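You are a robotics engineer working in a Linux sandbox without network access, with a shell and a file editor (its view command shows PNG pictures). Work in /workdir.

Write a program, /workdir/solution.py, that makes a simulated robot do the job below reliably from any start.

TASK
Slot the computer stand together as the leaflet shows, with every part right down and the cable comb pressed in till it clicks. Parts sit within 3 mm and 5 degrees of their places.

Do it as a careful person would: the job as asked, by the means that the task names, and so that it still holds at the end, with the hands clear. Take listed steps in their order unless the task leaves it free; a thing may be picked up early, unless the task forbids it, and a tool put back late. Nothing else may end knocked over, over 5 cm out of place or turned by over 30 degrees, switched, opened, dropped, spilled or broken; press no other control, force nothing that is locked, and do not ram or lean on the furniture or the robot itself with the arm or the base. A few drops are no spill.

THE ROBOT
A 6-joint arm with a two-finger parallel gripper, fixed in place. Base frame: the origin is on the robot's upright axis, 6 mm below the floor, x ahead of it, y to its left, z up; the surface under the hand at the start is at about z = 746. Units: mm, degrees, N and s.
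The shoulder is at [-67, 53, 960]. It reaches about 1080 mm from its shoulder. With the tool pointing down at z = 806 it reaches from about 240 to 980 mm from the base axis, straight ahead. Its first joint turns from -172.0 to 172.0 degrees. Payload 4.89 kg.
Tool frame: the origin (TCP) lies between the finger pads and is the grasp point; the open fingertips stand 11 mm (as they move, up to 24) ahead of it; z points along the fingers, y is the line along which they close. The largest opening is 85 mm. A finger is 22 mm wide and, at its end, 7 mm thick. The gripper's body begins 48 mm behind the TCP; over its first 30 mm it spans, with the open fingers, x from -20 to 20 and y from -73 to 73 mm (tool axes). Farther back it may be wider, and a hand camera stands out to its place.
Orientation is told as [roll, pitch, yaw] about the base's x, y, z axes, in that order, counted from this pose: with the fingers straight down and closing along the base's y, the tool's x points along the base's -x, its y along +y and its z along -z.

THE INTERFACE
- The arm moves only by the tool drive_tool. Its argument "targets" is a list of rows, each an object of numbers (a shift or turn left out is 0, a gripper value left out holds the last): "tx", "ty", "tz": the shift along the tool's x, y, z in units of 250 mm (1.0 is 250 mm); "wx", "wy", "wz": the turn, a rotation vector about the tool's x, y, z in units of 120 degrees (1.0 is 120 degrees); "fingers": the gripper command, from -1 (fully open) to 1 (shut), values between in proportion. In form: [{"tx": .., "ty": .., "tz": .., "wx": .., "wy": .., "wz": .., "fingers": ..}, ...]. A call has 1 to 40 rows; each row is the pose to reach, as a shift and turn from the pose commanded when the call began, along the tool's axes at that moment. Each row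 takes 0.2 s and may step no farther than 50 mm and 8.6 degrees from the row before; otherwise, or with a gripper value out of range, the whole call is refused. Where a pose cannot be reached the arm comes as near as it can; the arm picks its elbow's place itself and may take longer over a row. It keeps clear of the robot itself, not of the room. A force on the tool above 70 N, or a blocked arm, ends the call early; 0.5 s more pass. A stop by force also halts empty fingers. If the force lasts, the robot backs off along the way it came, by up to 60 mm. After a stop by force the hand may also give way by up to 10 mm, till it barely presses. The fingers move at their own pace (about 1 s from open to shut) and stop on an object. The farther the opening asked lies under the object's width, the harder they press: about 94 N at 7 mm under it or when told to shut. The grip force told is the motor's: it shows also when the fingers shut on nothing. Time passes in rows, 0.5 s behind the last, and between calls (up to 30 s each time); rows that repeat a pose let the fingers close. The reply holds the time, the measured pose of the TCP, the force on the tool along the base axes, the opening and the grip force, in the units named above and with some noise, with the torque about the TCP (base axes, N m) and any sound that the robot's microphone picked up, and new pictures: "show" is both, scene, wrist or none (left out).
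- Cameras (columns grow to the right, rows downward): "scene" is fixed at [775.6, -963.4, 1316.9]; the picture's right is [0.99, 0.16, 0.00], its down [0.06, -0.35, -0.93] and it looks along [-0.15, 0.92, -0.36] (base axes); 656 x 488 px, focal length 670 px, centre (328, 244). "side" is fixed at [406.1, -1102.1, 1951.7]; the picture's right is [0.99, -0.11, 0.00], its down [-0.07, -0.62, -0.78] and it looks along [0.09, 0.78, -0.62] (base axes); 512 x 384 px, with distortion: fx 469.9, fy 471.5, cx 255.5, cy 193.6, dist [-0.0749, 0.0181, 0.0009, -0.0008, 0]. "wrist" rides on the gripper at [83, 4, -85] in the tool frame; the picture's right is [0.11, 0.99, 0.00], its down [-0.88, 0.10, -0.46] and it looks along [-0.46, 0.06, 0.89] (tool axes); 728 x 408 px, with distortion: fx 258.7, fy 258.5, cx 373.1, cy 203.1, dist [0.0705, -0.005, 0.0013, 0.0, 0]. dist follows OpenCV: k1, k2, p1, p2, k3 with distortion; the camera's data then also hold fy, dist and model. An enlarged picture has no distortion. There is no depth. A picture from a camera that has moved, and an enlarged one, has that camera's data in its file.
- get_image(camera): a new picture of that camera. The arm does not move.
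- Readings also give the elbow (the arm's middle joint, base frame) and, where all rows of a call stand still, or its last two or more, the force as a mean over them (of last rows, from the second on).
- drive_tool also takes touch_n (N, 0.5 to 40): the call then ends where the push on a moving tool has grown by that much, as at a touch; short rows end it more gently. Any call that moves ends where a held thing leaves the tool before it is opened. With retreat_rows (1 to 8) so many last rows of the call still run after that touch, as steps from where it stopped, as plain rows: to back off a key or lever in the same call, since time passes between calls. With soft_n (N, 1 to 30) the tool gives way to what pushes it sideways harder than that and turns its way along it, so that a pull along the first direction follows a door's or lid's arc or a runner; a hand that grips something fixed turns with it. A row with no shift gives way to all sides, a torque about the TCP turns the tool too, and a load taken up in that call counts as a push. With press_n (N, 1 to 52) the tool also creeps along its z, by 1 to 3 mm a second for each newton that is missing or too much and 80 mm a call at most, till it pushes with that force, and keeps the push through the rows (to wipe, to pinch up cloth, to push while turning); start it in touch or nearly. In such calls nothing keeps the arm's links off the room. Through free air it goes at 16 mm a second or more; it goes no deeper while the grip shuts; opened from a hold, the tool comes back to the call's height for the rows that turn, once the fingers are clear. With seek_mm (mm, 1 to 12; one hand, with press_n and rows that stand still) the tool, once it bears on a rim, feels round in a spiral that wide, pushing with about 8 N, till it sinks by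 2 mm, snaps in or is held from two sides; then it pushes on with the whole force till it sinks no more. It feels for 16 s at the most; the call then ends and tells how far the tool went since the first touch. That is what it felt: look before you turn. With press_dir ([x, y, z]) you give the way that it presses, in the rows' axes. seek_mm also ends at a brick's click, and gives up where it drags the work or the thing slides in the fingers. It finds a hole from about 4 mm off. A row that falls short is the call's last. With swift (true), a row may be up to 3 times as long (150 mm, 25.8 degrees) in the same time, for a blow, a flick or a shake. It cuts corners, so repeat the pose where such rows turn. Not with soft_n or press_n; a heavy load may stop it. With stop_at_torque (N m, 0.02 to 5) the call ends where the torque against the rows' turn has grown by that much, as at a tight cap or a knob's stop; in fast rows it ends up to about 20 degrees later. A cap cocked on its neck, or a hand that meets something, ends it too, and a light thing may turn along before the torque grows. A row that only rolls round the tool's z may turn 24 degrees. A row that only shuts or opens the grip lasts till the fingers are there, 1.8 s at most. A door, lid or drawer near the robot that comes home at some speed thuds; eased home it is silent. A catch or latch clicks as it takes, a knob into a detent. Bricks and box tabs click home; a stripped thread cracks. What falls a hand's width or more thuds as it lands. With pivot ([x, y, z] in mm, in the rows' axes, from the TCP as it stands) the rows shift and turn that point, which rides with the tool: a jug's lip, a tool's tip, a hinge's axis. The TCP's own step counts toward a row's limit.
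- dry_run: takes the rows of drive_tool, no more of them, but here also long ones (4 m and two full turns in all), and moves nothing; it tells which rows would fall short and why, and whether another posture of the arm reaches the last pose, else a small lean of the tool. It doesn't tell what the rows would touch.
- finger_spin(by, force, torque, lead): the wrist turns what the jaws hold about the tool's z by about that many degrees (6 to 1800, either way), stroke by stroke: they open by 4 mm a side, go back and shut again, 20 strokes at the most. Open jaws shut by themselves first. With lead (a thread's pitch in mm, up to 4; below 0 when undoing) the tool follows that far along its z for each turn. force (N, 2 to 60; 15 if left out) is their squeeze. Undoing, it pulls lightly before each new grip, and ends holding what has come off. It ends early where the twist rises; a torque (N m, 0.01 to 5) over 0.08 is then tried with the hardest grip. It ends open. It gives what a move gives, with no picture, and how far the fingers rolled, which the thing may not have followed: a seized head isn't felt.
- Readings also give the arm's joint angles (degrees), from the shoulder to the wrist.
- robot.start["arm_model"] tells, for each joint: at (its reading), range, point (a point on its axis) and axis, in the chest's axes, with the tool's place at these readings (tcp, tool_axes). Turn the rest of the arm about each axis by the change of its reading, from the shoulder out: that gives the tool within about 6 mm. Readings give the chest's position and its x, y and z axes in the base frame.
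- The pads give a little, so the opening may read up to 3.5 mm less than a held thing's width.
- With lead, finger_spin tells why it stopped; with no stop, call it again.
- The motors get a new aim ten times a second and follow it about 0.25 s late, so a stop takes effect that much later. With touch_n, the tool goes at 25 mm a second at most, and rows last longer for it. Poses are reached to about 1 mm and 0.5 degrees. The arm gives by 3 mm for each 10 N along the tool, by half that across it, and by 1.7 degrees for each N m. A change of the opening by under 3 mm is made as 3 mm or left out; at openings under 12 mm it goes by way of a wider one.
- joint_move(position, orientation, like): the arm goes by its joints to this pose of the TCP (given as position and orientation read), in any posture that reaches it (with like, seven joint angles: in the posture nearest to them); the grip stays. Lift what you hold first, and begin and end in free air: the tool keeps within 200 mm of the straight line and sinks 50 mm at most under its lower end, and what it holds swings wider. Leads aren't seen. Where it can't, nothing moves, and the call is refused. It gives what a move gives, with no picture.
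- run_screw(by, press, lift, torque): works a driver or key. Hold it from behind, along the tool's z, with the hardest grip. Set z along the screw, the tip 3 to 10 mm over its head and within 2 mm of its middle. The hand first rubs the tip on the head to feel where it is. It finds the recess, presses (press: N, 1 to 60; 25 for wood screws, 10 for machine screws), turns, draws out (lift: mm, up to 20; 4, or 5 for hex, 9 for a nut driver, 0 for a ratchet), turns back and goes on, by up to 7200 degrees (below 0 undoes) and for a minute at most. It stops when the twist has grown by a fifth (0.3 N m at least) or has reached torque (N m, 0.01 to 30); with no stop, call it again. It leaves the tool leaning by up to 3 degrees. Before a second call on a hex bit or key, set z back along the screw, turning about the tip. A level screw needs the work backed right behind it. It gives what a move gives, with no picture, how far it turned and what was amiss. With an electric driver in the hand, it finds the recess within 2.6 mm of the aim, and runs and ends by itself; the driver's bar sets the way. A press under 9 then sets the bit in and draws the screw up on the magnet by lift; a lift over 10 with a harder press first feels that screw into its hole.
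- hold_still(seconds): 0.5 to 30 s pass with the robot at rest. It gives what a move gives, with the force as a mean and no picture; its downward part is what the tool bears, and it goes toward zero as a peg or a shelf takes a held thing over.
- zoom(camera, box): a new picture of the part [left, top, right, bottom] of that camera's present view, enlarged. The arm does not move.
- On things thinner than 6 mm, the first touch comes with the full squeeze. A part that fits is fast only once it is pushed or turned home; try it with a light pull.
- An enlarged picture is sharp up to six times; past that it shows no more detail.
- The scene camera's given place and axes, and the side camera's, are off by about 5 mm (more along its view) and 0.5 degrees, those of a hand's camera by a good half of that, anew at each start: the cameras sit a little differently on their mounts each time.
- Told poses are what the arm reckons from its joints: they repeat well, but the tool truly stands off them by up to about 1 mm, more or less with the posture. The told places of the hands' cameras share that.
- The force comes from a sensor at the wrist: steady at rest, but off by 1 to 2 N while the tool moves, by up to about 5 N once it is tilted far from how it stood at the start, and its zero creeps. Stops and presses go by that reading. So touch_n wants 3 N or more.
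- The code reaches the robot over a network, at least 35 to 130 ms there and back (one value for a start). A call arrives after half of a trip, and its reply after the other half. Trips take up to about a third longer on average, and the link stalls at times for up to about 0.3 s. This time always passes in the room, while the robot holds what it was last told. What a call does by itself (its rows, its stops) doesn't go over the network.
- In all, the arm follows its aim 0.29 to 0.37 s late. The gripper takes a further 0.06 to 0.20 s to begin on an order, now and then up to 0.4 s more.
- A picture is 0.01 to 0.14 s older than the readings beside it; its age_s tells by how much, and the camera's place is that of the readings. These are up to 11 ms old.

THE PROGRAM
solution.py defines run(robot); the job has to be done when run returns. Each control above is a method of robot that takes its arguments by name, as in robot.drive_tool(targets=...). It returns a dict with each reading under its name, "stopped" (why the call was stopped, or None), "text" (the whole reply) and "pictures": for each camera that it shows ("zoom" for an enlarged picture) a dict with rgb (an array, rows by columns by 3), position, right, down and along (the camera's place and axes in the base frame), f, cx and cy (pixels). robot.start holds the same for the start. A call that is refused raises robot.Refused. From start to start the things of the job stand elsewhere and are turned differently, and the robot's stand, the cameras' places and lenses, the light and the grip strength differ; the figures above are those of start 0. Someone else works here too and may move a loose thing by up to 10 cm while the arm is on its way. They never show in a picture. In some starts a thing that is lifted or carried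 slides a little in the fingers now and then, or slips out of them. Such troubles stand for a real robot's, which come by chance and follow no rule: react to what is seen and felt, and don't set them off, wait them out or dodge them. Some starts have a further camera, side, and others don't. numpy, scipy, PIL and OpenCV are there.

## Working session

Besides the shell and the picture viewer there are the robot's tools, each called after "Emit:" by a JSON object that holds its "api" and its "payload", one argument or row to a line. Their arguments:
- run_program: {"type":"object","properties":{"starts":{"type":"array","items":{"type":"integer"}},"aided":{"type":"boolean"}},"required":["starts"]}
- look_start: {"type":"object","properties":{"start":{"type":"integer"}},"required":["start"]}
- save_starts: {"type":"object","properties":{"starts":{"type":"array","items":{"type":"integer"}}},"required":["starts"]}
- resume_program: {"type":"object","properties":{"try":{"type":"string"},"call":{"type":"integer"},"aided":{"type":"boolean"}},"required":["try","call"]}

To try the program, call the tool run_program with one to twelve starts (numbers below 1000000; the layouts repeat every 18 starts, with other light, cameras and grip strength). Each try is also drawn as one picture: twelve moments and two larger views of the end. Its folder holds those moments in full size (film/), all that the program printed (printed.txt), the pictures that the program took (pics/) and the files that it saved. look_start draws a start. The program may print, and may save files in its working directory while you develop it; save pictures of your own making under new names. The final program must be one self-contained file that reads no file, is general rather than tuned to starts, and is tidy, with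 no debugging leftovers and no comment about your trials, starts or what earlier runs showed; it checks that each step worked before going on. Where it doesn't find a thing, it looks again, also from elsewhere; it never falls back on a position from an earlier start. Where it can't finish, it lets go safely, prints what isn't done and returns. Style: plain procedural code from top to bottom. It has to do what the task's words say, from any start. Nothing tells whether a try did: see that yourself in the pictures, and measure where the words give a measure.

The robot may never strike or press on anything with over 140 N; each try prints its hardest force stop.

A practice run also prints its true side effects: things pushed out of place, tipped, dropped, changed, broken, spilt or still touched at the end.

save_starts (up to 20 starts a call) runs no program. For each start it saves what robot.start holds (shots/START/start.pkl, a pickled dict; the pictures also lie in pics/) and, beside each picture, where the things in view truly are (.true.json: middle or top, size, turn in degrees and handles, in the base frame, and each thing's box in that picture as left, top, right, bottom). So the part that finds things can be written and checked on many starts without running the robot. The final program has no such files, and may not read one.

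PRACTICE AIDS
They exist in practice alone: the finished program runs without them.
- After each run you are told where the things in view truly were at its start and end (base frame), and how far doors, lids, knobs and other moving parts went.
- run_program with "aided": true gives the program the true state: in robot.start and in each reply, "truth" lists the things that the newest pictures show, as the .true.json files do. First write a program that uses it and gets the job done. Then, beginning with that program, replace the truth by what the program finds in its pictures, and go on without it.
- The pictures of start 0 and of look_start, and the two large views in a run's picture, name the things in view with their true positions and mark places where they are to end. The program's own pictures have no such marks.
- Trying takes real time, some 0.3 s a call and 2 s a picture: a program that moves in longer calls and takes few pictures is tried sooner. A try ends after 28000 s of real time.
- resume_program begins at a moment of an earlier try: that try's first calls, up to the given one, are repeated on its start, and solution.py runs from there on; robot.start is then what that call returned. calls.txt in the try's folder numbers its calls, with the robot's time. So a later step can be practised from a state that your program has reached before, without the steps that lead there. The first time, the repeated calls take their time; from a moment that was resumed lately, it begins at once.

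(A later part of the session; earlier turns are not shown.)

```bash
cd /workdir && cat src/30_find.py src/40_move.py
```

```text
# ---------------------------------------------------------------- searching pictures for a thing

DIRECTIONS = 12
OUTLOOKS = unit(np.array([way for way in product(range(-3, 4), repeat=3) if max(np.abs(way)) == 3]))


def edge_maps(rgb, grain, gain=125):
    """For each direction, where the picture has an edge that runs that way."""
    level = np.log(rgb + 15 + 10 * grain)
    dx, dy = (cv2.Sobel(level, cv2.CV_32F, k, 1 - k, scale=gain) for k in (1, 0))
    edges = cv2.Canny(dx.astype(np.int16), dy.astype(np.int16), 22, 40, L2gradient=True) > 0
    rise = np.arctan2(2 * np.sum(dx * dy, axis=2), np.sum(dx * dx - dy * dy, axis=2)) / 2
    return np.uint8([edges & (np.abs(np.cos(rise - k * np.pi / DIRECTIONS)) < 0.27) for k in range(DIRECTIONS)])


def silhouette(view, things):
    """The pixels on and just around these things."""
    mask = np.zeros_like(view.filled)
    for thing in things:
        for hull in thing.shape.hulls:
            pixels, local, _ = project(view, to_room(thing, hull.points))
            if local[:, 2].max() > 20:
                outline = cv2.convexHull(pixels.astype(np.int32))
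                cv2.drawContours(cv2.fillConvexPoly(mask, outline, 1), [outline], 0, 1, 7)
    return mask > 0


def sight_of(view, colour):
    """What a view shows of things not yet known: how much of their colour each pixel has, and for each
    direction the pixels to the nearest edge that runs that way (-1 where nothing is seen).

    Edges of known things do not count, nor does what an earlier view from the same place showed already.
    """
    edges, shade, known = edge_maps(view.rgb, view.grain), tint(view, colour), np.zeros_like(view.filled)
    for thing in others(W.held):
        shown = edges_in_sight(thing, eye_of(view)[:3, 3], others(thing))
        (a, _, there), (b, _, _) = (project(view, to_room(thing, (thing.shape.points + side * thing.shape.span)[shown]))
                                    for side in (-0.6, 0.6))
        cv2.polylines(known, list(np.int32(np.stack([a, b], axis=1)[there] + 0.5)), False, 1, 2)
    edges[:, known > 0] = 0
    if view.earlier:
        ground = apply(view.hand.T, list(product((-200, 50), (-200, 200), [view.hand.T[2, 3] - W.table])))
        warp = cv2.getPerspectiveTransform(*(np.float32(project(each, ground)[0]) for each in (view.earlier, view)))
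        old = cv2.warpPerspective(view.earlier.rgb, warp, known.shape[::-1], borderMode=cv2.BORDER_REPLICATE)
        edges[np.array([cv2.dilate(each, np.ones((3, 3))) for each in edge_maps(old, view.grain, 190)]) > 0] = 0
        ratio = np.log((view.rgb + 20) / (old + 20))
        ratio -= np.median(ratio[::4, ::4], axis=(0, 1))
        light = ratio.mean(2)
        change = 12 * norm(ratio - light[..., None]) + 5 * np.maximum(light, -0.2 - light).clip(0) - 0.4
        shade = cv2.erode(change, np.ones((3, 3))).clip(0, 1) * shade
    seen = (view.filled > 0) & ~silhouette(view, [view.hand])
    distances = [np.where(seen, cv2.distanceTransform(1 - each, cv2.DIST_L2, 3).clip(0, 999), -1) for each in edges]
    return view, shade, np.array(distances, np.float16)


def tint(view, colour):
    """How much of this colour each pixel has; about 0 where there is none, and 1 or more on the thing."""
    level = np.percentile(view.rgb[::4, ::4], 40 if colour == 'white' else 70)
    r, g, b = np.log((view.rgb + 8) / (level + 8)).transpose(2, 0, 1)
    if colour == 'wood':
        return (5 * (r - b - 0.1)).clip(0, 1)
    if colour == 'white':
        return (2 * np.minimum(r, b)).clip(0, 3)
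    if colour == 'orange':
        return (2 * (1.4 * r - b - 0.65)).clip(0, 3)
    if colour == 'teal':
        return (2.5 * (g - r - 0.2)).clip(0, 3)
    return (-1.5 * (np.maximum(np.maximum(r, g), b) + 0.2)).clip(0, 3)


def rests_of(model):
    """The poses in which a model lies still on the plane z = 0, with its middle over the origin."""
    planes = np.unique(ConvexHull(np.concatenate([h.points for h in model.hulls])).equations.round(5), axis=0)
    centre = np.average([hull.points.mean(0) for hull in model.hulls], 0, [h.volume for h in model.hulls])
    rests = []
    for *down, offset in planes:
        T = pose(z=-offset, roll=heading((-down[2], -down[1])), pitch=np.degrees(np.arcsin(down[0])))
        ring = apply(T, centre) * [1, 1, 0] + np.array(list(product((-2, 2), (-2, 2), [0])))
        if gap_to([planes], apply(inv(T), ring)).max() < 0.01:
            rests.append(pose(*-apply(T, model.middle)[:2]) @ T)
    return rests


def coarse_scores(model, turns, middles, floors, sights, tolerance, count):
    """How well the model's edges and colour show at each pose: scaled axes, middle and height of its floor."""
    chosen = np.flatnonzero(~model.hole | (model is SHAPES['foot']))
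    chosen = chosen[np.linspace(0, len(chosen) - 1, count).astype(int)]
    offsets, along = model.points[chosen] - model.middle, model.along[chosen]
    above = turns[:, 2] @ offsets.T > (floors - middles[:, 2] - 2)[:, None]
    total, contrast, weight = np.zeros((3, len(middles)))
    blockers = [thing for thing in others(W.held) if not is_plate(thing)]
    for view, colour, distances in sights:
        eye, lens, centre = eye_of(view), np.float32(view.K.diagonal()[:2]), np.float32(view.K[:2, 2])
        local = np.float32(apply(inv(eye), middles))
        there = np.all(np.abs(local[:, :2]) < local[:, 2:] * centre / lens + 0.7 * model.radius, axis=1)
        there[there] = ~hidden(middles[there], eye[:3, 3], blockers, 0)
        axes, local = np.float32(eye[:3, :3].T @ turns[there]).swapaxes(1, 2), local[there, None]
        spokes, runs = np.float32(offsets) @ axes, np.float32(along) @ axes
        depth = np.maximum((local + spokes)[..., 2:], 20)
        slopes = (local + spokes)[..., :2] / depth
        runs, spokes = (lens * (way[..., :2] - slopes * way[..., 2:]) / depth for way in (runs, spokes))
        pixels = slopes * lens + centre
        direction = np.rint(np.arctan2(runs[..., 1], runs[..., 0]) * (DIRECTIONS / np.pi)).astype(int)
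        distance = distances[(direction % DIRECTIONS, *pixel_index(view, pixels))]
        toward = -np.sum(axes * local, axis=2)
        front1, front2 = (toward @ face[chosen].T > np.sum(offsets * face[chosen], axis=1)
                          for face in (model.face1, model.face2))
        shown = (front1 ^ front2 if model.rounded else front1 | front2) & (distance >= 0) & above[there]
        shown &= ~model.covered[:, chosen][np.argmax(toward @ OUTLOOKS.T, axis=1)]
        near = shown * np.minimum(1, 12 * model.radius / norm(local)) ** 2
        total[there] += np.sum(near / (1 + (distance / (0.7 + tolerance * lens[0] / depth[..., 0])) ** 2), axis=1)
        weight[there] += near.sum(1)
        if model.colour != 'wood':
            inner, outer = (colour[pixel_index(view, pixels + part * spokes / model.radius ** 0.5)]
                            for part in (-1.7, 1.7))
            contrast[there] += np.sum(near * (inner - outer), axis=1)
    weight += 0.1 * count
    return total / weight * (np.tanh(1.5 * contrast / weight) if model.colour != 'wood' else 1)


def lies_of(kind, any_face=False):
    """The ways a thing may lie: its pose on what bears it, and the height of that over the table."""
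    rests = rests_of(SHAPES[kind])
    if any_face:
        rests = [T for T in rests if apply(T, SHAPES[kind].middle)[2] < 25 or lean_of(T) < 1]
        rests = [T for T in rests if kind == 'cheek' or min(T[2, :2]) > -0.01]
        heights = {'rail': (4, 17, 35, 60, 85, 110), 'cheek': (0, 17, 35)}
        lies = list(product(rests, heights.get(kind, (0, BOARD_HEIGHT, RACK_HEIGHT))))
    else:
        heights = {'foot': [0], 'rack': [0], 'leaflet': [0], 'cheek': [], 'rail': [BOARD_HEIGHT]}
        lies = list(product([pose(z=-SHAPES[kind].skin[:, 2].min())], heights.get(kind, [0, RACK_HEIGHT])))
    return lies + [(pose(), RACK_HEIGHT)] * (kind in ('cheek', 'stop', 'pad'))


def plate_gaps(places):
    """How far each place is, seen from above, outside the foot and the rack."""
    gaps = np.full(len(places), 1000.0)
    for thing in W.things:
        if is_plate(thing):
            local = np.abs(to_model(thing, places)) - thing.shape.skin.max(0)
            gaps = np.minimum(gaps, local[:, :2].max(1))
    return gaps


def seeds_for(kind, sights, grid, lies, anywhere):
    """Rows of a middle, a lie and the colour seen there, where the thing could be."""
    model, seeds = SHAPES[kind], []
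    heights = np.array([apply(T, model.middle)[2] + support for T, support in lies]) * W.scale
    for level in np.unique(np.round(heights / 8)):
        places, total, weight = grid + [0, 0, 8 * level], 0.25 * (kind == 'leaflet'), 0.3
        for view, colour, distances in sights:
            pixels, _, there = project(view, places)
            there &= distances[(0, *pixel_index(view, pixels))] >= 0
            total, weight = total + there * colour[pixel_index(view, pixels)].clip(0, 1.5), weight + there
        share = total / weight
        likely = np.flatnonzero(share > 0.25)
        for thing in others(W.held):
            likely = likely[gap_to(thing.shape.solids, to_model(thing, places[likely])) > -4]
        for lie in np.flatnonzero(np.round(heights / 8) == level):
            outward = 1 if lies[lie][1] == RACK_HEIGHT else -1
            borne = likely[(outward * plate_gaps(places[likely]) < 5) | anywhere]
            seeds.append(np.c_[grid[borne] + [0, 0, heights[lie]], [lie] * len(borne), share[borne]])
    return np.concatenate(seeds)


def overlaps(guess):
    """Whether a guess lies in the table or in a known thing of its kind."""
    model = guess.shape
    core = to_room(guess, model.middle + 0.6 * (model.skin - model.middle))
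    return clearance(core, [thing for thing in others(guess) if thing.kind == guess.kind]) < -1


def search(kind, views, centre, radius, count, any_face=False, any_scale=False, apart=25.0):
    """The likeliest poses for a thing of this kind within the radius, as things with a score and a scale."""
    model, lies, random = SHAPES[kind], lies_of(kind, any_face), W.random
    step, alone = min(max(model.radius / 20, 4), radius / 8), thing_at(kind, pose())
    model.covered = np.array([hidden(to_room(alone, model.points), 1000 * way, [alone], -1) for way in OUTLOOKS])
    sights = [sight_of(view, model.colour) for view in views]
    grid = np.array(list(product(*[np.arange(-radius, radius, step)] * 2, [0.0])))
    grid = grid[norm(grid) < radius] + [*centre[:2], W.table]
    seeds = seeds_for(kind, sights, grid[in_zone(grid)], lies, any_face) if views else []
    if not len(seeds):
        return []
    size = min(100000 if any_scale or any_face else 60000, int(len(seeds) * model.radius / 2))
    seeds = random.choice(seeds, size, p=seeds[:, 4] ** 3 / np.sum(seeds[:, 4] ** 3))
    scales = (0.88, 1.12) if any_scale else (W.scale, W.scale)
    # A guess: its middle, yaw, scale, lie and tilt. The best of each neighbourhood breeds the next round.
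    propped = any_face and model.radius > 50
    tilts = random.normal(size=(size, 2)) * propped * np.minimum(seeds[:, 2:3] - W.table, 60) / 3
    guesses = np.c_[seeds[:, :3], random.uniform(0, 360, size), random.uniform(*scales, size), seeds[:, 3], tilts]
    spread = step * np.array([1, 1, 1 if any_scale or propped else 0.1, 70 / model.radius, 0.005, 0,
                              0.7 * propped, 0.7 * propped])
    for part, points, cells in ((1, 40, 600), (0.7, 80, 200), (0.5, 120, 80), (0.3, 160, 40), (0.2, 160, 40)):
        guesses[:, 4] = guesses[:, 4].clip(*scales)
        turns = Rotation.from_euler('zxy', guesses[:, [3, 6, 7]], degrees=True).as_matrix()
        turns = turns @ np.array([T[:3, :3] for T, _ in lies])[guesses[:, 5].astype(int)]
        floors = W.table + W.scale * np.array([-99 if propped else support or -99 for _, support in lies])[guesses[:, 5].astype(int)]
        scores = np.concatenate([
            coarse_scores(model, turns[some] * guesses[some, 4, None, None], guesses[some, :3], floors[some],
                          sights, part * step, points)
            for some in np.array_split(np.arange(len(guesses)), len(guesses) // 2000 + 1)])
        order = np.argsort(-scores)
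        cell = np.round(guesses[order][:, [0, 1, 3, 5]] / [3 * step, 3 * step, 30, 1])
        kept = order[np.sort(np.unique(cell, axis=0, return_index=True)[1])[:cells]]
        best, children = guesses[kept], np.repeat(guesses[kept], int(300 / cells ** 0.5), axis=0)
        guesses = np.r_[best, children + random.normal(size=children.shape) * spread * part * 0.7]
    found = []
    for guess, turn, score in zip(best, turns[kept], scores[kept]):
        thing = thing_at(kind, pose(*guess[:3] - guess[4] * turn @ model.middle))
        thing.T[:3, :3], thing.guess, thing.score = turn, guess, score
        if not any(norm(other.guess[:2] - guess[:2]) < apart if apart else other.guess[5] == guess[5]
                   and abs(wrap(2 * (other.guess[3] - guess[3]))) < 40 for other in found) and not overlaps(thing):
            found.append(thing)
    return found[:count]


# ---------------------------------------------------------------- moving

def take_readings(reply):
    W.tool = pose(*reply['position'], *reply['orientation']) @ FINGERS_DOWN
    W.opening, W.force = reply['gripper_width'], np.array(reply['wrist_force'])
    for line in reply['text'].splitlines():
        if line.startswith('heard'):
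            W.sounds += re.findall('snap|click|pop', line)
    return reply


def begin(robot):
    start, arm = robot.start, robot.start['arm_model']
    W.robot, W.things, W.spots, W.sounds, W.survey = robot, [], [], [], []
    W.foot = W.zone = W.held = W.grip = W.lost_at = None
    W.scale, W.table, W.room, W.random = 1.0, 742.0, 85.0, np.random.default_rng(0)
    W.camera_error = {camera: np.eye(4) for camera in start['pictures']}
    take_readings(start)
    W.aim, W.tare = W.tool, W.force
    W.mount = inv(W.tool) @ told_pose(start['pictures']['wrist'])
    joints, axes = np.array(arm['point']), np.array(arm['axis'])
    W.shoulder = joints[0] + start['chest position']
    W.arm_length = sum(norm(np.cross(joints[k + 1] - joints[k], axes[1])) for k in (2, 3))
    W.side_step = (joints[6] - joints[0]) @ axes[1]
    W.link_length = abs((joints[6] - joints[5]) @ axes[5])
    W.hand_length = (arm['tcp'] - joints[5]) @ axes[6]


def posture(T):
    """For a pose of the tool: the first and last joints' angles, the arm's stretch, the wrist's housings."""
    wrist = T[:3, 3] - W.hand_length * T[:3, 2] - W.shoulder
    first = np.arctan2(wrist[1], wrist[0]) - np.arcsin(min(W.side_step / norm(wrist[:2]), 1))
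    sideways = np.array([-np.sin(first), np.cos(first), 0])
    knuckle = wrist - W.link_length * unit(np.cross(T[:3, 2], sideways))
    return SimpleNamespace(first=np.degrees(first), last=heading(sideways @ T[:3, 1::-1]),
                           stretch=norm(knuckle - W.side_step * sideways),
                           housings=W.shoulder + [knuckle, knuckle - W.side_step * sideways])


def in_reach(T):
    """Whether the arm can take this pose with its wrist over the work area."""
    arm = posture(T)
    return (200 < arm.stretch < W.arm_length - 6 and abs(arm.last) < 170
            and in_zone(apply(T, (0, 0, -W.hand_length)), near=1000))


def clearance(points, obstacles, floor=True):
    """The least gap between these points and the obstacles or the table, up to 40 mm."""
    least = min(40.0, points[:, 2].min() - W.table) if floor else 40.0
    for thing in obstacles:
        near = points[norm(points - middle_of(thing)) < thing.shape.radius + 50]
        if len(near):
            doubt = 8 * (thing.kind == 'leaflet')
            least = min(least, gap_to(thing.shape.solids, to_model(thing, near)).min() - doubt)
    return least


def hand_points(T, opening):
    """Points on the hand and the wrist."""
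    ball = 60 * unit(np.array(list(product((-1, 0, 1), repeat=3))))
    return np.concatenate([apply(T, hand_at(T, opening).shape.skin), *(posture(T).housings[:, None] + ball)])


def loaded_points(T, opening):
    """Points on the hand, the wrist and what the hand holds."""
    load = [apply(T @ W.grip, W.held.shape.skin * W.scale)] if W.held else []
    return np.concatenate([hand_points(T, opening), *load])


def in_zone(places, near=380):
    """Whether places lie over the work area, which stretches to the left and right of the foot."""
    if W.zone is None:
        return np.ones(np.shape(places)[:-1], bool)
    ahead, aside, _ = apply(inv(W.zone), places).T
    return np.maximum(ahead / 380, -ahead / near) ** 4 + (aside / 560) ** 4 < 1


def is_free(T, gap=20.0):
    """Whether the hand can go to this pose with room to spare."""
    points = loaded_points(T, W.opening)
    return in_reach(T) and points[:, 2].min() > W.table + 60 and clearance(points, others(W.held)) > gap


def way_out(points, obstacles, directions=(), gap=1.2):
    """The shortest shift, along one of these directions, after which the points can rise freely; or None."""
    points = points[points[:, 2] < W.table + 150]
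    column = np.arange(12, 125, 14)[:, None, None] * [0, 0, 1]
    directions = list(directions) or [np.zeros(3)]
    for distance in range(0, 160, 8):
        for way in directions:
            if all(clearance(points + distance * way + up, obstacles, floor=False) > gap for up in column):
                return distance * way
        directions = [way for way in directions
                      if way.any() and clearance(points + (distance + 8) * way, obstacles, floor=False) > gap]


def yaw_of(T):
    """The tool's turn about the vertical, apart from its lean."""
    R = (T @ FINGERS_DOWN)[:3, :3]
    return heading((R[0, 0] + R[1, 1], R[1, 0] - R[0, 1]))


def way_between(A, B, stride):
    """Poses along the straight way from A to B, within reach, turning the way round that the wrist allows."""
    turn, a, b = wrap(yaw_of(B) - yaw_of(A)), posture(A), posture(B)
    turn += 360 * round((wrap(b.first - a.first) - b.last + a.last - turn) / 360)
    start, end = (step_between(np.eye(4), T @ FINGERS_DOWN @ pose(yaw=-yaw_of(T))) for T in (A, B))
    count = int(max(norm((end - start)[:3]) / stride, abs(turn) / 7.5 + norm((end - start)[3:]) / 5)) + 1
    way = []
    for part in np.arange(1, count + 1) / count:
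        T = from_step(start + part * (end - start)) @ pose(yaw=yaw_of(A) + part * turn) @ FINGERS_DOWN
        beyond = posture(T).stretch - max(W.arm_length - 6, a.stretch, b.stretch)
        within = min(420, norm(A[:2, 3]), norm(B[:2, 3])) - norm(T[:2, 3]) - 1
        T[:2, 3] += (max(within, 0) - 1.1 * max(beyond, 0)) * unit(T[:2, 3] - W.shoulder[:2])
        way += [T] if max(beyond, within) <= 0 else [between((way or [A])[-1], T), T]
    return way


def between(A, B):
    return A @ from_step(step_between(A, B) / 2)


def drive(way, opening=None, **options):
    """Send poses as rows; gives why they were stopped. Rows count from W.aim, the pose last commanded."""
    for first in range(0, len(way), 20):
        chunk = way[first:first + 20]
        steps = [step_between(W.aim, T) / np.repeat([250, 120], 3) for T in chunk]
        rows = [dict(zip(('tx', 'ty', 'tz', 'wx', 'wy', 'wz'), step.tolist())) for step in steps]
        if opening is not None:
            rows[0]['fingers'] = float(np.clip(1 - opening / 42.5, -1, 1))
        reply = take_readings(W.robot.drive_tool(targets=rows, **options))
        W.aim = W.tool if 'out of reach' in reply['text'] else chunk[-1]
        stopped = reply['stopped'] or ('out of reach' if norm(step_between(W.aim, chunk[-1])) > 4 else None)
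        if stopped:
            on_line = 'touch_n' in options and 'line' in stopped
            W.aim = raised(W.aim, W.tool[2, 3] - W.aim[2, 3]) if on_line else W.tool
        if W.held:
            W.held.T = W.tool @ W.grip
            if 'left the tool' in (stopped or '') or W.opening < 4:
                lose(W.held)
                raise Setback('it slipped out of the fingers')
        if stopped:
            return stopped


def move(*stations, stride=30.0, opening=None, **options):
    """Go through the stations in straight lines."""
    way = [T for A, B in zip((W.aim,) + stations, stations) for T in way_between(A, B, stride)]
    return drive(way, opening, **options)


def set_fingers(opening):
    drive([W.aim], opening)


def travel(goal, opening=None):
    """Go up, across and down to the goal, high enough for the hand and its load to clear all things."""
    stations, apart = [goal], step_between(W.aim, goal)
    if norm(goal[:2, 3] - W.aim[:2, 3]) > 8 or norm(apart[3:]) > 5:
        for height in min(W.aim[2, 3], goal[2, 3]) + np.arange(0, 400, 15):
            ends = [raised(T, max(0, height - T[2, 3])) for T in (W.aim, goal)]
            swept = np.concatenate([loaded_points(T, max(W.opening, opening or 0))[k % 3::3]
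                                    for k, T in enumerate([ends[0]] + way_between(*ends, 15.0))])
            if swept[:, 2].min() > W.table + 65 and clearance(swept, others(W.held)) > 18:
                break
        for T in ends:
            T[:2, 3] -= 1.2 * max(posture(T).stretch - W.arm_length + 4, 0) * unit(T[:2, 3] - W.shoulder[:2])
        stations = [ends[0], ends[0], ends[1], ends[1], goal]
    play = np.repeat([0.65, 0.35], 3)
    for way in (stations, [goal]):
        stopped = move(*way, goal, goal, opening=opening)
        W.aim, W.tare = W.tool @ from_step(step_between(W.tool, W.aim).clip(-play, play)), W.force
        if stopped or norm(W.tool[:3, 3] - goal[:3, 3]) < 1.5:
            break
    if stopped or norm(W.tool[:3, 3] - goal[:3, 3]) > 5:
        raise Setback('the arm was stopped on its way')


def viewpoint(target, distance, yaw, slant=15.0, roll=0.0, pitch=0.0):
    """The tool's pose that has the target at this distance from the camera, slant degrees off its z."""
    T = pose(*target, roll, pitch, yaw) @ FINGERS_DOWN
    back = distance * np.array([np.sin(np.radians(slant)), 0, -np.cos(np.radians(slant))])
    return T @ pose(*(back - W.mount[:3, 3]))
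```

```bash
cd /workdir && cat src/50_look.py
```

```text
# ---------------------------------------------------------------- finding the things

def wide_views(poses):
    """A whole picture from each pose, or from a free place higher up and nearer to the robot."""
    views = []
    for T in poses:
        for back in range(0, 200, 20):
            station = pose(*-back * unit(T[:2, 3]), 0.6 * back) @ T
            if is_free(station, 30):
                travel(station, None if W.held else 85)
                views.append(wide_view())
                break
    return views


def ring(radius, height, bearings, turn=0.0):
    return [pose(yaw=bearing) @ pose(radius, 0, W.table + height, yaw=turn) @ FINGERS_DOWN
            for bearing in bearings]


def poses_around(place, distance):
    place = [*place[:2], W.table]
    return [viewpoint(place, distance, heading(place) + turn, 22) for turn in (-110, 0, 110)]


def look_at(thing, opening=None, distance=None):
    """Enlarged pictures of a thing from two sides from which it is in plain sight, side by side."""
    middle, large = middle_of(thing), is_large(thing)
    points = to_room(thing, thing.shape.skin[::7])
    points = points[points[:, 2] >= middle[2]]
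    outward = pose(*middle, yaw=heading(middle))
    options, leans = [], (42, 55) if large and abs(thing.T[2, 0]) > 0.7 else (0, 15, 30, 42)
    for turn, (slant, side), lean in product(range(-150, 181, 30), ((5, 50), (24, 0), (5, -50)), leans):
        T = viewpoint(middle, distance or (230 if large else 200), yaw_of(W.aim) + turn, slant) @ pose(y=side)
        T = outward @ pose(pitch=-lean) @ inv(outward) @ T
        if in_reach(T):
            eye = (T @ W.mount)[:3, 3]
            cost = abs(turn) / 150 + abs(posture(T).last) / 300 + lean / 30
            ray = unit((eye - middle) @ thing.T[:3, :3] * [0.3 if thing.kind == 'rail' else 1, 1, 1])
            options.append((cost + 5 * hidden(points, eye, others(thing), 0).mean(), T, ray))
    views, rays = [], []
    for _, T, ray in sorted(options, key=lambda option: option[0]):
        if len(rays) < 2 and all(ray @ other < 0.94 for other in rays) and is_free(T):
            travel(T, opening)
            views.append(close_views(thing, 2 if large else 1) + ([wide_view()] if thing.base else []))
            rays.append(ray)
    return views


def best_fit(guesses, views, reach, **freedom):
    """Of several guesses at one thing, the one that matches best once it is fitted."""
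    for guess in guesses:
        fit(guess, views, level_freedom(guess, **freedom), reach)
    return max(guesses, key=lambda guess: guess.match + 0.3 * guess.score, default=None)


def foot_among(guesses, views):
    """The guess whose slots and socket show that it is the foot, turned the right way round."""
    feet = []
    for guess, turn in product(guesses, (0, 180)):
        foot, W.scale = thing_at('foot', guess.T @ pose(yaw=turn)), guess.guess[4]
        fit(foot, views, level_freedom(foot), 10, scale_freedom=0 if W.foot else 0.05)
        feet.append((foot.match * foot.holes, foot, W.scale))
    merit, foot, W.scale = max(feet, key=lambda entry: entry[0], default=(0, None, W.scale))
    return foot if merit > 0.06 else None


def find_foot():
    """Find the foot and the leaflet from high above the place that the scene camera looks at."""
    scene = make_view(W.robot.start['pictures']['scene'], 'scene')
    eye, ray = scene.told[:3, 3], scene.told[:3, 2]
    spot, views = eye + ray * (W.table - eye[2]) / ray[2], []
    for radius, height, turns in ((660, 390, (5, -15, -35)), (560, 340, (-55, -25, -5, 20))):
        views += wide_views(ring(radius, height, heading(spot) + np.array(turns)))
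        foot = foot_among(search('foot', views, spot, 650, 4, any_scale=True), views)
        if foot:
            W.foot, W.things, W.table = foot, [foot], foot.T[2, 3] - FOOT_HEIGHT * W.scale
            guesses = search('leaflet', views + [scene], foot.T[:3, 3], 600, 3)
            W.zone = pose(*foot.T[:3, 3], yaw=heading(foot.T[:3, 3]))
            guesses = [guess for guess in guesses if guess.score > max(0.25, 0.8 * guesses[0].score)]
            W.things += [best_fit(guesses, views, 20, rise=0)] if guesses else []
            return
    raise Setback('the foot was not found')


def calibrate():
    """Fit the foot, the kit's scale and the hand camera's seat together, to pictures from many sides."""
    place, views = W.foot.T[:3, 3], []
    for distance, turn, roll, pitch in ((300, 0, 0, 0), (240, -80, 0, 0), (240, 70, 0, 0),
                                        (240, 0, 20, 12), (240, 0, -20, -12), (170, 0, 0, 0)):
        T = viewpoint(place, distance, heading(place) + turn, 18, roll, pitch)
        T = next((T for T in (pose(*-back * unit(place[:2])) @ T for back in (0, 40, 80)) if is_free(T)), None)
        if T is not None:
            travel(T)
            views += close_views(W.foot, 2)
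    for reach in (10, 5, 2):
        fit(W.foot, views, level_freedom(W.foot), reach, (4, 0.5), 0.05)
    if W.foot.match < 0.45:
        raise Setback('the foot could not be measured')
    W.table = W.foot.T[2, 3] - FOOT_HEIGHT * W.scale


def move_stand(old):
    """Take the parts that are in place along with the foot, which stood at the old pose."""
    for thing in W.things:
        if thing.seat is not None:
            thing.T = W.foot.T @ inv(old) @ thing.T


def fit_foot(views):
    """Follow a small shift of the foot, first with all that stands on it; tells whether it is still there."""
    old, parts = W.foot.T, [thing for thing in W.things if thing.base is W.foot and is_large(thing)]
    SHAPES['stand'] = foot_shape([to_model(W.foot, to_room(part, hull.points))
                                  for part in parts for hull in part.shape.hulls])
    guesses = [thing_at('stand', old @ pose(x, y)) for x, y in ((0, 0), (4, 4), (4, -4), (-4, 4), (-4, -4))]
    for guess in guesses:
        fit(guess, views, level_freedom(guess, 5, 0.1, 3), 3, blockers=others(W.foot, *parts))
    W.foot.T = max(guesses, key=lambda guess: guess.match - 0.004 * norm((guess.T - old)[:2, 3])).T
    W.G=guesses
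    if fit(W.foot, views, level_freedom(W.foot, 0.3, 0.1, 0.2), 1.5) < 0.45:
        W.foot.T = old
    move_stand(old)
    return W.foot.match >= 0.45


def find_foot_again():
    old, known = W.foot.T, W.things
    for distance in (340, 420):
        views = wide_views(poses_around(old[:3, 3], distance))
        W.things = [thing for thing in others(W.foot) if thing.seat is None]
        foot = foot_among(search('foot', views, old[:3, 3], 220, 4), views)
        W.things = known
        if foot:
            W.foot.T = foot.T
            move_stand(old)
            if fit_foot(sum(look_at(W.foot, distance=290), [])):
                return
            old = W.foot.T
    raise Setback('the foot was lost')


def likeliest(kind, views, centre, radius, any_face):
    """Guesses at things of this kind that are not yet known, the best first."""
    guesses = search(kind, views, centre, radius, KIT[kind] + 3, any_face)
    if SHAPES[kind].colour != 'wood':
        return [guess for guess in guesses if guess.score > max(0.12, 0.5 * guesses[0].score)][:4]
    best_fit(guesses, views, 6, rise=5 if any_face else 0.3, tip=5 * any_face)
    guesses = [guess for guess in guesses if guess.score + guess.match / 3 > 0.5]
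    return sorted(guesses, key=lambda guess: -guess.score - guess.match / 3 - guess.ends / 2 * (kind == 'rail'))[:4]


def survey(turn=0.0):
    """Pictures of all the table that is in reach."""
    bearing = heading(W.foot.T[:3, 3])
    return wide_views(ring(510, 270, bearing + np.linspace(-32, 34, 4), turn)
                      + ring(790, 270, bearing + np.linspace(32, -32, 6), turn))


def take_stock():
    views = W.survey = survey()
    for thing in others(W.foot):
        thing.T[2, 3] = W.table
        fit(thing, views, level_freedom(thing, rise=0), 12)
    for kind in KIT:
        for guess in likeliest(kind, views, W.foot.T[:3, 3], 700, False):
            if len(loose_parts(kind)) < KIT[kind] and not overlaps(guess):
                W.things.append(guess)
    # The pictures are kept, with the parts painted out, to tell later what has changed.
    for view in views:
        view.rgb[silhouette(view, [thing for thing in W.things if thing.kind in HOLDS])] = 255, 0, 255
    # Between the large things there is surely table, and between the rails their board.
    outline, board = (ConvexHull(np.concatenate([to_room(thing, thing.shape.points)[:, :2] for thing in things]))
                      for things in (filter(is_large, W.things), loose_parts('rail') or [W.foot]))
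    grid = np.array(list(product(*map(np.arange, outline.min_bound, outline.max_bound, (25, 25)), [W.table])))
    W.spots, W.board = grid[gap_to([outline.equations], grid[:, :2]) < -30], board.equations


def loose_parts(kind):
    return [thing for thing in W.things if thing.kind == kind and not thing.base]


def lose(part):
    """Strike a part that is no longer where it was thought to be, and remember that place."""
    W.things, W.lost_at = others(part), middle_of(part)
    W.held = None if W.held is part else W.held


def levelled(thing):
    """A copy of the thing, with the axis that is nearest to the vertical set upright."""
    up = thing.T[2, :3]
    axis = np.sign(up) * (np.abs(up) == np.abs(up).max())
    return turned(thing, np.degrees(np.arccos(min(axis @ up, 1))) * unit(np.cross(axis, up)))


def measure(part):
    """Look closely at a loose part, to see exactly how it lies; tells whether it is there."""
    views, large = sum(look_at(part, 50), []), is_large(part)
    known, W.things = W.things, others(part)
    if large:
        shifts = range(-30, 31, 10) if part.kind == 'rail' else [0]
        guesses = [thing_at(part.kind, part.T @ pose(x=shift)) for shift in shifts]
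    else:
        guesses = search(part.kind, views, middle_of(part), 25, 8, True, apart=0)
        guesses = [guess for guess in guesses if guess.score > 0.15]
    for guess in guesses:
        tip = 3 * (np.abs(guess.T[2, :3]).max() < 0.9999)
        fit(guess, views, level_freedom(guess, rise=10 if large else 1, tip=tip * large), 7 if large else 3)
    if guesses:
        best = max(guesses, key=lambda guess: guess.evidence)
        for roll in range(0, 360, 90 if part.kind == 'rail' else 360):
            guesses.append(turned(best, (roll, 0, 0)))
            fit(guesses[-1], views, level_freedom(guesses[-1], tip=10), 6)
            guesses.append(levelled(guesses[-1]))
            fit(guesses[-1], views, level_freedom(guesses[-1]), 4)
    guesses = [guess for guess in guesses if guess.match > 0.6 and guess.ends > 0.4 and not overlaps(guess)]
    W.things = known
    if guesses:
        vars(part).update(vars(max(guesses, key=lambda guess: guess.evidence)))
    return bool(guesses)


def second_views(place=None):
    """New pictures from where the first survey took its own: all, or those that show this place."""
    views = []
    for earlier in W.survey:
        _, local, there = project(earlier, np.zeros(3) if place is None else np.r_[place[:2], W.table])
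        if place is None or there and norm(local) < 650:
            travel(earlier.hand.T, 85)
            views.append(wide_view())
            views[-1].earlier = earlier
    return views


def searches(place):
    """Ever wider searches for a lost part: pictures, with the middle and the radius of what they cover."""
    if place is not None:
        yield second_views(place), place, 240
        yield wide_views(poses_around(place, 330)), place, 240
    yield second_views(), W.zone[:3, 3], 700
    for turn in (70, -70):
        yield survey(turn), W.zone[:3, 3], 700


def confirm(guess, checked):
    """Add a guess to the known things if a close look bears it out; no place is checked more than twice."""
    if sum(norm(middle_of(guess) - middle) < 15 for middle in checked) >= 2:
        return False
    checked.append(middle_of(guess))
    if not measure(guess):
        return False
    W.things.append(guess)
    return True


def is_complete(kind):
    return sum(thing.kind == kind for thing in W.things) >= KIT[kind]


def recover(kind):
    """Find the parts of this kind that have gone astray, and those that a falling one may have hit."""
    place, W.lost_at, checked = W.lost_at, None, []
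    if place is not None:
        W.things = others(*[part for part in loose_parts(kind)
                            if norm((middle_of(part) - place)[:2]) < 1.3 * part.shape.radius])
    for views, centre, radius in searches(place):
        while any(confirm(guess, checked) for guess in likeliest(kind, views, centre, radius, True)):
            if is_complete(kind):
                return


def fetch(kind, plain):
    """Find and measure a loose part. The nearest to the foot comes first: it may be in the way."""
    for _ in range(4):
        if not is_complete(kind):
            recover(kind)
        if not loose_parts(kind):
            break
        for part in sorted(loose_parts(kind), key=lambda part: (
                plain and part.holes > 0.35, norm(middle_of(part) - W.foot.T[:3, 3]))):
            if not measure(part):
                lose(part)
                break
            if not (plain and part.holes > 0.35):
                return part
        else:
            W.things = others(*loose_parts(kind))
    raise GiveUp('it was not found')
```

```bash
cd /workdir && cat src/60_hold.py
```

```text
# ---------------------------------------------------------------- taking hold

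# Where the fingers can close on each part: the point between them, the roll and yaw that turn the
# closing line from the part's y, the width there, and a cost. A rail is held off its middle, so that
# the hand's camera sees its end.
HOLDS = {
    'comb': [((0, 0, 15), 0, 0, 18, 0), ((0, 0, 15), 0, 90, 32, 1)],
    'stop': [((0, 0, 18), 0, 0, 20, 0), ((0, 0, 18), 0, 90, 24, 0.3)],
    'pad': [((0, 0, 8.5), 0, 0, 20, 0), ((0, 0, 8.5), 0, 90, 32, 0.3)],
    'cheek': [((8, 0, 52), 0, 0, 9, 0), ((-25, 0, 48), 0, 0, 9, 1), ((0, 0, 15), 0, 0, 9, 3),
              ((-34, 0, 33), 90, 0, 66, 4), ((-88, 0, 23), 90, 0, 46, 8),
              ((85.2, 0, 85.5), 0, 90, 13.6, 6), ((85.2, 0, 88), 0, 90, 13.6, 6.5)],
    'rail': [((x, 0, z), roll, 0, width, ((abs(x) - 45) / 30) ** 2) for x in (-117, -70, -45, 0, 45, 70, 117)
             for z, roll, width in ((-9, 0, 20), (-12, 90, 24))],
}


def grasps_of(part, twists=(0,)):
    """Ways to hold a part as it lies, the best first. G is the tool's pose in the part's axes.

    With a twist, the fingers close that many degrees askew of its faces.
    """
    grasps, sole = [], to_room(part, part.shape.skin)[:, 2].min()
    for (point, roll, yaw, width, cost), twist, tilt, flip in product(
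            HOLDS[part.kind], twists, range(0, 360, 5), (0, 180)):
        G = from_step(np.r_[np.multiply(point, W.scale), twist * part.T[2, :3]]) @ pose(roll=roll, yaw=yaw)
        G = G @ pose(pitch=tilt) @ pose(yaw=flip) @ FINGERS_DOWN
        T, width = part.T @ G, width * W.scale
        if lean_of(T) < 113:
            continue
        blind = {'rail': point[0] * G[0, 0] <= 0, 'cheek': G[0, 0] > 0.5}.get(part.kind, False)
        cost += (180 - lean_of(T)) / 20 + 1.5 * blind + abs(twist) / 10
        cost -= 0.1 * point[0] * np.clip(part.T[2, 0], -0.3, 0.3) * (part.kind == 'rail')
        deepest = (T[2, 3] - sole - 1.8 - 11 * abs(T[2, 0])) / -T[2, 2]
        for depth, room in product({min(depth * W.scale, deepest) for depth in (6, 3, 0, -3, -6)}, (16, 8)):
            if depth > -10:
                grasps.append(SimpleNamespace(
                    cost=cost + (6 - depth) / 6 + (16 - room) / 10, G=G @ pose(z=depth - fingertip(width)),
                    width=width, opening=min(width + room + abs(twist) / 3, 85), twist=twist))
    return sorted(grasps, key=lambda grasp: grasp.cost)


def grips_well(part, grasp):
    """Whether both pads bear on enough of the part, and the open hand is clear of it."""
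    heights = fingertip(grasp.width) - np.arange(0.5, 30)
    face = np.array(list(product(np.arange(-10.5, 11), [grasp.width / 2 - 1.5], heights)))
    solids, hand = part.shape.solids, hand_at(grasp.G, grasp.opening).shape.skin
    areas = [np.sum(gap_to(solids, apply(grasp.G, face * [1, side, 1]) / W.scale) < 0) for side in (1, -1)]
    return min(areas) >= 28 and gap_to(solids, apply(grasp.G, hand) / W.scale).min() > 0.8


def crowding(part, T, openings, support=None, slanting=False):
    """A cost for how near the hand comes to other things at this pose; infinite where it cannot go.

    It comes from straight above or, slanting, the last stretch along its fingers.
    """
    if not (in_reach(T) and in_reach(raised(T, 60))):
        return np.inf
    points = np.concatenate([hand_points(T, opening) for opening in openings])
    if clearance(points, others(part)) < 1.0:
        return np.inf
    shift = way_out(points, others(part), [-T[:3, 2]] * slanting)
    if shift is None or not in_reach(pose(*shift) @ T):
        return np.inf
    beside = [thing for thing in others(part, support) if not is_plate(thing)]
    return max(0, 7 - clearance(points, beside, floor=False)) / 2.5 + norm(shift) / 20


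def way_to_draw_out(part, T):
    """The shift that takes a part, held at this pose, from under what is over it; or None."""
    lengthwise = part.T[:3, 0]
    points = np.r_[to_room(part, part.shape.skin), hand_points(T, 20)]
    return way_out(points + (0, 0, 3), others(part), [-T[:3, 2], lengthwise, -lengthwise], gap=-1.5)


def taking_cost(part, grasp):
    T = part.T @ grasp.G
    cost = crowding(part, T, (grasp.width, grasp.opening), slanting=True)
    if cost == np.inf or not grips_well(part, grasp) or not part.base and way_to_draw_out(part, T) is None:
        return np.inf
    return cost


def plan(part, goals, steepest, support=None, twists=(0,)):
    """The best grasp that takes the part from where it lies to one of the goals, with that goal's index."""
    if not goals:
        return None
    best, least, upward = None, np.inf, np.array([goal[2, :3] for goal in goals])
    # A part that cannot be set upright yet is best left with its top toward the robot, and a rail on its end.
    merits = np.array([lean_of(goal) / 4 + 4 * abs(goal[:2, 2] @ unit(goal[:2, 3]) + 0.75)
                       - 14 * abs(goal[2, 0]) * (part.kind == 'rail') for goal in goals])
    options = []
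    for grasp in grasps_of(part, twists):
        leans = np.degrees(np.arccos(np.clip(-upward @ grasp.G[:3, 2], -1, 1)))
        options.append((grasp.cost + merits + np.where(leans < steepest, leans / 15, np.inf), grasp))
    patience = 1500
    for costs, grasp in sorted(options, key=lambda option: option[0].min()):
        if costs.min() >= least or patience < 0:
            break
        costs += taking_cost(part, grasp) + abs(posture(part.T @ grasp.G).last) / 700
        for index in np.argsort(costs, kind='stable')[:60]:
            if costs[index] < least:
                T, patience = goals[index] @ grasp.G, patience - 1
                cost = costs[index] + crowding(part, T, (grasp.width, grasp.opening), support)
                if cost + abs(posture(T).last) / 700 < least:
                    least, best, grasp.index = cost + abs(posture(T).last) / 700, grasp, index
                    patience = min(patience, 100)
    return best


def still_there(part, freedom):
    """Fit the part to a new look from where the hand is; tells whether it shows."""
    fit(part, close_views(part, 2 if is_large(part) else 1), freedom, 4)
    return part.match > 0.5 and part.ends > 0.35


def close_on(part, grasp):
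    """Lower the open fingers round the part, and shut them."""
    T = part.T @ grasp.G
    shift = way_out(hand_points(T, grasp.opening), others(part), [-T[:3, 2]], gap=0)
    before = T if shift is None else pose(*shift) @ T
    travel(raised(before, 30))
    move(before, T, stride=4, touch_n=5)
    if norm((W.tool - T)[:3, 3]) > 4:
        move(raised(before, 10), stride=4)
        raise Setback('the fingers met something on the way down')
    move(W.aim)
    set_fingers(0)
    if not grasp.width - 4 < W.opening < grasp.width + 2.5 and not (grasp.twist and W.opening > 9):
        set_fingers(grasp.opening)
        move(before, stride=4)
        raise Setback('the fingers did not close on it')


def pick(part, grasp):
    """Take the part in the planned way, and lift it off what bears it."""
    T, W.room = part.T @ grasp.G, grasp.opening
    shift = way_out(hand_points(T, grasp.opening), others(part), [-T[:3, 2]])
    out = way_to_draw_out(part, T)
    travel(raised(pose(*shift) @ T, 45), grasp.opening)
    if not shift.any() and not still_there(part, level_freedom(part, 3, 0, 1)):
        raise Setback('it has moved')
    close_on(part, grasp)
    # The fingers centre and square the part; along their faces it stays as it lay.
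    left = step_between(W.tool, part.T @ grasp.G) * [1, 0, 1, 0, 1, 0]
    grip = from_step(left) @ inv(grasp.G)
    part.T = W.tool @ grip
    if part.kind == 'rail' and not still_there(part, level_freedom(part, 3, 1, 1)):
        raise Setback('it has moved')
    W.held, W.grip = part, grip
    move(raised(W.aim, 3), raised(pose(*out) @ W.aim, 3), raised(pose(*out) @ W.aim, 16), stride=4)


def measure_grip(part, goal):
    """See how the part sits in the fingers: it may have slid down, or swung too far to reach its goal."""
    large, old = is_large(part), W.grip
    views = close_views(part, 2 if large else 1)
    squeezed = np.abs(W.grip[1, :3]) > 0.7
    freedom = np.r_[np.where(squeezed, 1, (4 * large, 4 * large, 6)), 3 * (large and squeezed[0]), 0, 1]
    guesses = [thing_at(part.kind, raised(W.tool @ W.grip, -slide)) for slide in (0, 4, 8, 12, 16)]
    merits = [fit(guess, views, freedom, 3, blockers=others(part)) - 0.01 * k for k, guess in enumerate(guesses)]
    if max(merits) < 0.65:
        for swing, slide in product(range(-50, 51, 10), (0, 6)):
            pads = pose(z=fingertip(W.opening) - 8)
            guesses.append(thing_at(part.kind, raised(W.tool @ pads @ pose(pitch=swing) @ inv(pads) @ W.grip, -slide)))
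            freedom = np.r_[np.where(squeezed, 1, 6), np.where(squeezed, 10, 1)]
            merits.append(fit(guesses[-1], views, freedom, 6, blockers=others(part)) - 0.1)
    if max(merits) > 0.5:
        part.T = guesses[np.argmax(merits)].T
        part.match, W.grip = max(merits), inv(W.tool) @ part.T
    if norm(step_between(old, W.grip)[3:]) > 5 and crowding(part, goal @ inv(W.grip), [W.room]) == np.inf:
        raise Setback('it has swung in the fingers')


def let_go():
    """Open the fingers a little and go up."""
    W.held = None
    set_fingers(max(W.room, W.opening))
    move(raised(W.aim, 15), stride=8)
    move(raised(W.aim, 45), stride=20)


def is_open(points, obstacles, gap):
    """Whether these points keep this gap from the obstacles, also as they come down from above."""
    return clearance(points, obstacles, floor=False) > gap and way_out(points, obstacles, gap=gap) is not None


def ground_at(places):
    """The height of what would bear a part at each place; NaN near an edge."""
    plate, board = plate_gaps(places), gap_to([W.board], places[:, :2])
    return W.table + np.select([plate < -12, plate < 12, board < -5, board < 40],
                               [FOOT_HEIGHT * W.scale, np.nan, BOARD_HEIGHT, np.nan], 0)


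def resting_places(part):
    """Poses in which the part can be set down, at least as upright as it is, with room around it."""
    rests = [T for T in rests_of(part.shape)
             if np.abs(T[2, int(part.kind == 'cheek'):3]).max() > 0.99 and lean_of(T) < lean_of(part.T) + 25]
    beside = [to_room(thing, thing.shape.skin) for thing in others(part) if not is_plate(thing)]
    nearest, places = KDTree(np.concatenate([[(0, 0, 0)], *beside])[:, :2]), []
    for rest, yaw in product(rests, np.arange(0, 360, 24) + W.random.uniform(0, 24)):
        skin = apply(pose(yaw=yaw) @ rest, part.shape.skin * W.scale)
        shift = np.r_[-skin.mean(0)[:2], 3 - skin[:, 2].min()]
        outline = (skin + shift)[::len(skin) // 40] * [1, 1, 0]
        sole = W.spots[:, None] + outline * (0.8 if part.kind == 'cheek' and lean_of(rest) < 1 else 0.5)
        ground = ground_at(sole.reshape(-1, 3)).reshape(sole.shape[:2])
        room = nearest.query((W.spots[:, None] + outline)[..., :2], distance_upper_bound=70)[0].min(1)
        merit = np.minimum(room, 70) - np.abs(norm(W.spots[:, :2]) - 650) / 8 + W.random.uniform(0, 15, len(room))
        good, chosen = (np.ptp(ground, axis=1) == 0) & (room > 10), []
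        for spot in np.c_[W.spots[:, :2], ground[:, 0]][good][np.argsort(-merit[good])]:
            if len(chosen) < 3 and all(norm(spot - other) > 100 for other in chosen):
                chosen += [spot] if is_open(skin + shift + spot, others(part), 2) else []
        places += [pose(*spot + shift, yaw=yaw) @ rest for spot in chosen]
    return places


def table_doubt(place):
    """How far a place is from where there is known to be table."""
    return norm((W.spots - place)[:, :2]).min()


def set_down(goal):
    """Lower the held part till it touches, and let it go."""
    travel(raised(goal @ inv(W.grip), 30))
    measure_grip(W.held, goal)
    T = goal @ inv(W.grip)
    travel(raised(T, 12))
    move(raised(T, -14), stride=1.5, touch_n=4)
    W.held = None
    set_fingers(W.room)
    move(W.aim @ pose(z=-30), stride=5)
    let_go()


def put_aside():
    """Set the held part down where there is room, or else on whatever is under it."""
    for place in sorted(resting_places(W.held), key=lambda T: round(T[2, :3] @ W.grip[2, :3], 1)):
        if crowding(W.held, place @ inv(W.grip), (W.opening, W.room)) < np.inf:
            return set_down(place)
    move(raised(W.aim, W.table - W.aim[2, 3]), stride=4, touch_n=4)
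    lose(W.held)
    let_go()


def ways_to_push(part):
    """Shifts by which the part can slide over the table, those that give the fingers most room first."""
    skin, grasps, options = to_room(part, part.shape.skin), grasps_of(part), []
    hands = [hand_points(part.T @ grasp.G, grasp.opening) for grasp in grasps[::len(grasps) // 50 + 1]]
    beside = [thing for thing in others(part) if not is_plate(thing) or thing.T[2, 3] > skin[:, 2].min() + 5]
    lengthwise = heading(part.T[:3, int(abs(part.T[2, 0]) > 0.7)])
    for yaw in range(0, 360, 90 if is_large(part) else 30):
        for distance in (12, 24, 36, 48, 60):
            shift = pose(yaw=lengthwise + yaw)[:3, 0] * distance
            now, then = (table_doubt(middle_of(part) + by) for by in (0, shift))
            if clearance(skin + shift + (0, 0, 3), beside, floor=False) < -1.5 or then > max(now, 30):
                break
            room = sorted(min(10, clearance(hand[hand[:, 2] < W.table + 150] + shift, beside, floor=False))
                          for hand in hands)
            options.append((np.mean(room[-5:]) + np.mean(room) / 3 + W.random.uniform(0, 1), shift))
    return [shift for _, shift in sorted(options, key=lambda option: -option[0])]


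def nudge(part):
    """With shut fingers, push a part that cannot be gripped to where it has more room."""
    skin, middle = to_room(part, part.shape.skin), middle_of(part)
    for shift in ways_to_push(part):
        way = unit(shift)
        behind = (middle - skin) @ way
        sole = skin[behind > behind.max() - 15, 2].min() if is_large(part) else skin[:, 2].min()
        for lean in np.linspace(0, 65, 120):
            T = from_step(np.r_[middle, lean * unit(W.random.normal(size=2)), 0])
            T = T @ pose(yaw=heading(way) + 90 * W.random.integers(4) + lean * W.random.normal() / 3) @ FINGERS_DOWN
            tip = apply(T, list(product((-11, 11), (-7, 7), fingertip(0) - np.array([0, 12]))))
            T = pose(*-way[:2] * (behind.max() + 3 + np.max((tip - middle) @ way)), sole + 4 - tip[:, 2].min()) @ T
            end, points = pose(*shift + 3 * way) @ T, hand_points(T, 0)
            if (crowding(None, T, [0], slanting=True) < np.inf and in_reach(end)
                    and all(clearance(points + k * way, others(part)) > 1 for k in np.arange(3, norm(shift) + 4, 6))):
                before = pose(*way_out(points, W.things, [-T[:3, 2]])) @ T
                travel(raised(before, 30), 0)
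                if not move(before, T, stride=4, touch_n=5):
                    move(end, stride=4, touch_n=5)
                    part.T = pose(*way * max(0, (W.tool - T)[:3, 3] @ way - 3)) @ part.T
                    move(T, stride=8)
                move(before, raised(before, 30), stride=8)
                return
    raise Setback('there is no way to take hold of it')


def turn_up(part):
    """Lay a part down so that it is easier to put in."""
    places = resting_places(part)
    grasp = plan(part, places, 64)
    if not grasp and not is_large(part):
        grasp = plan(part, places, 64, twists=(12, -12, 24, -24, 36, -36))
    if not grasp:
        return nudge(part)
    pick(part, grasp)
    set_down(places[grasp.index])
```

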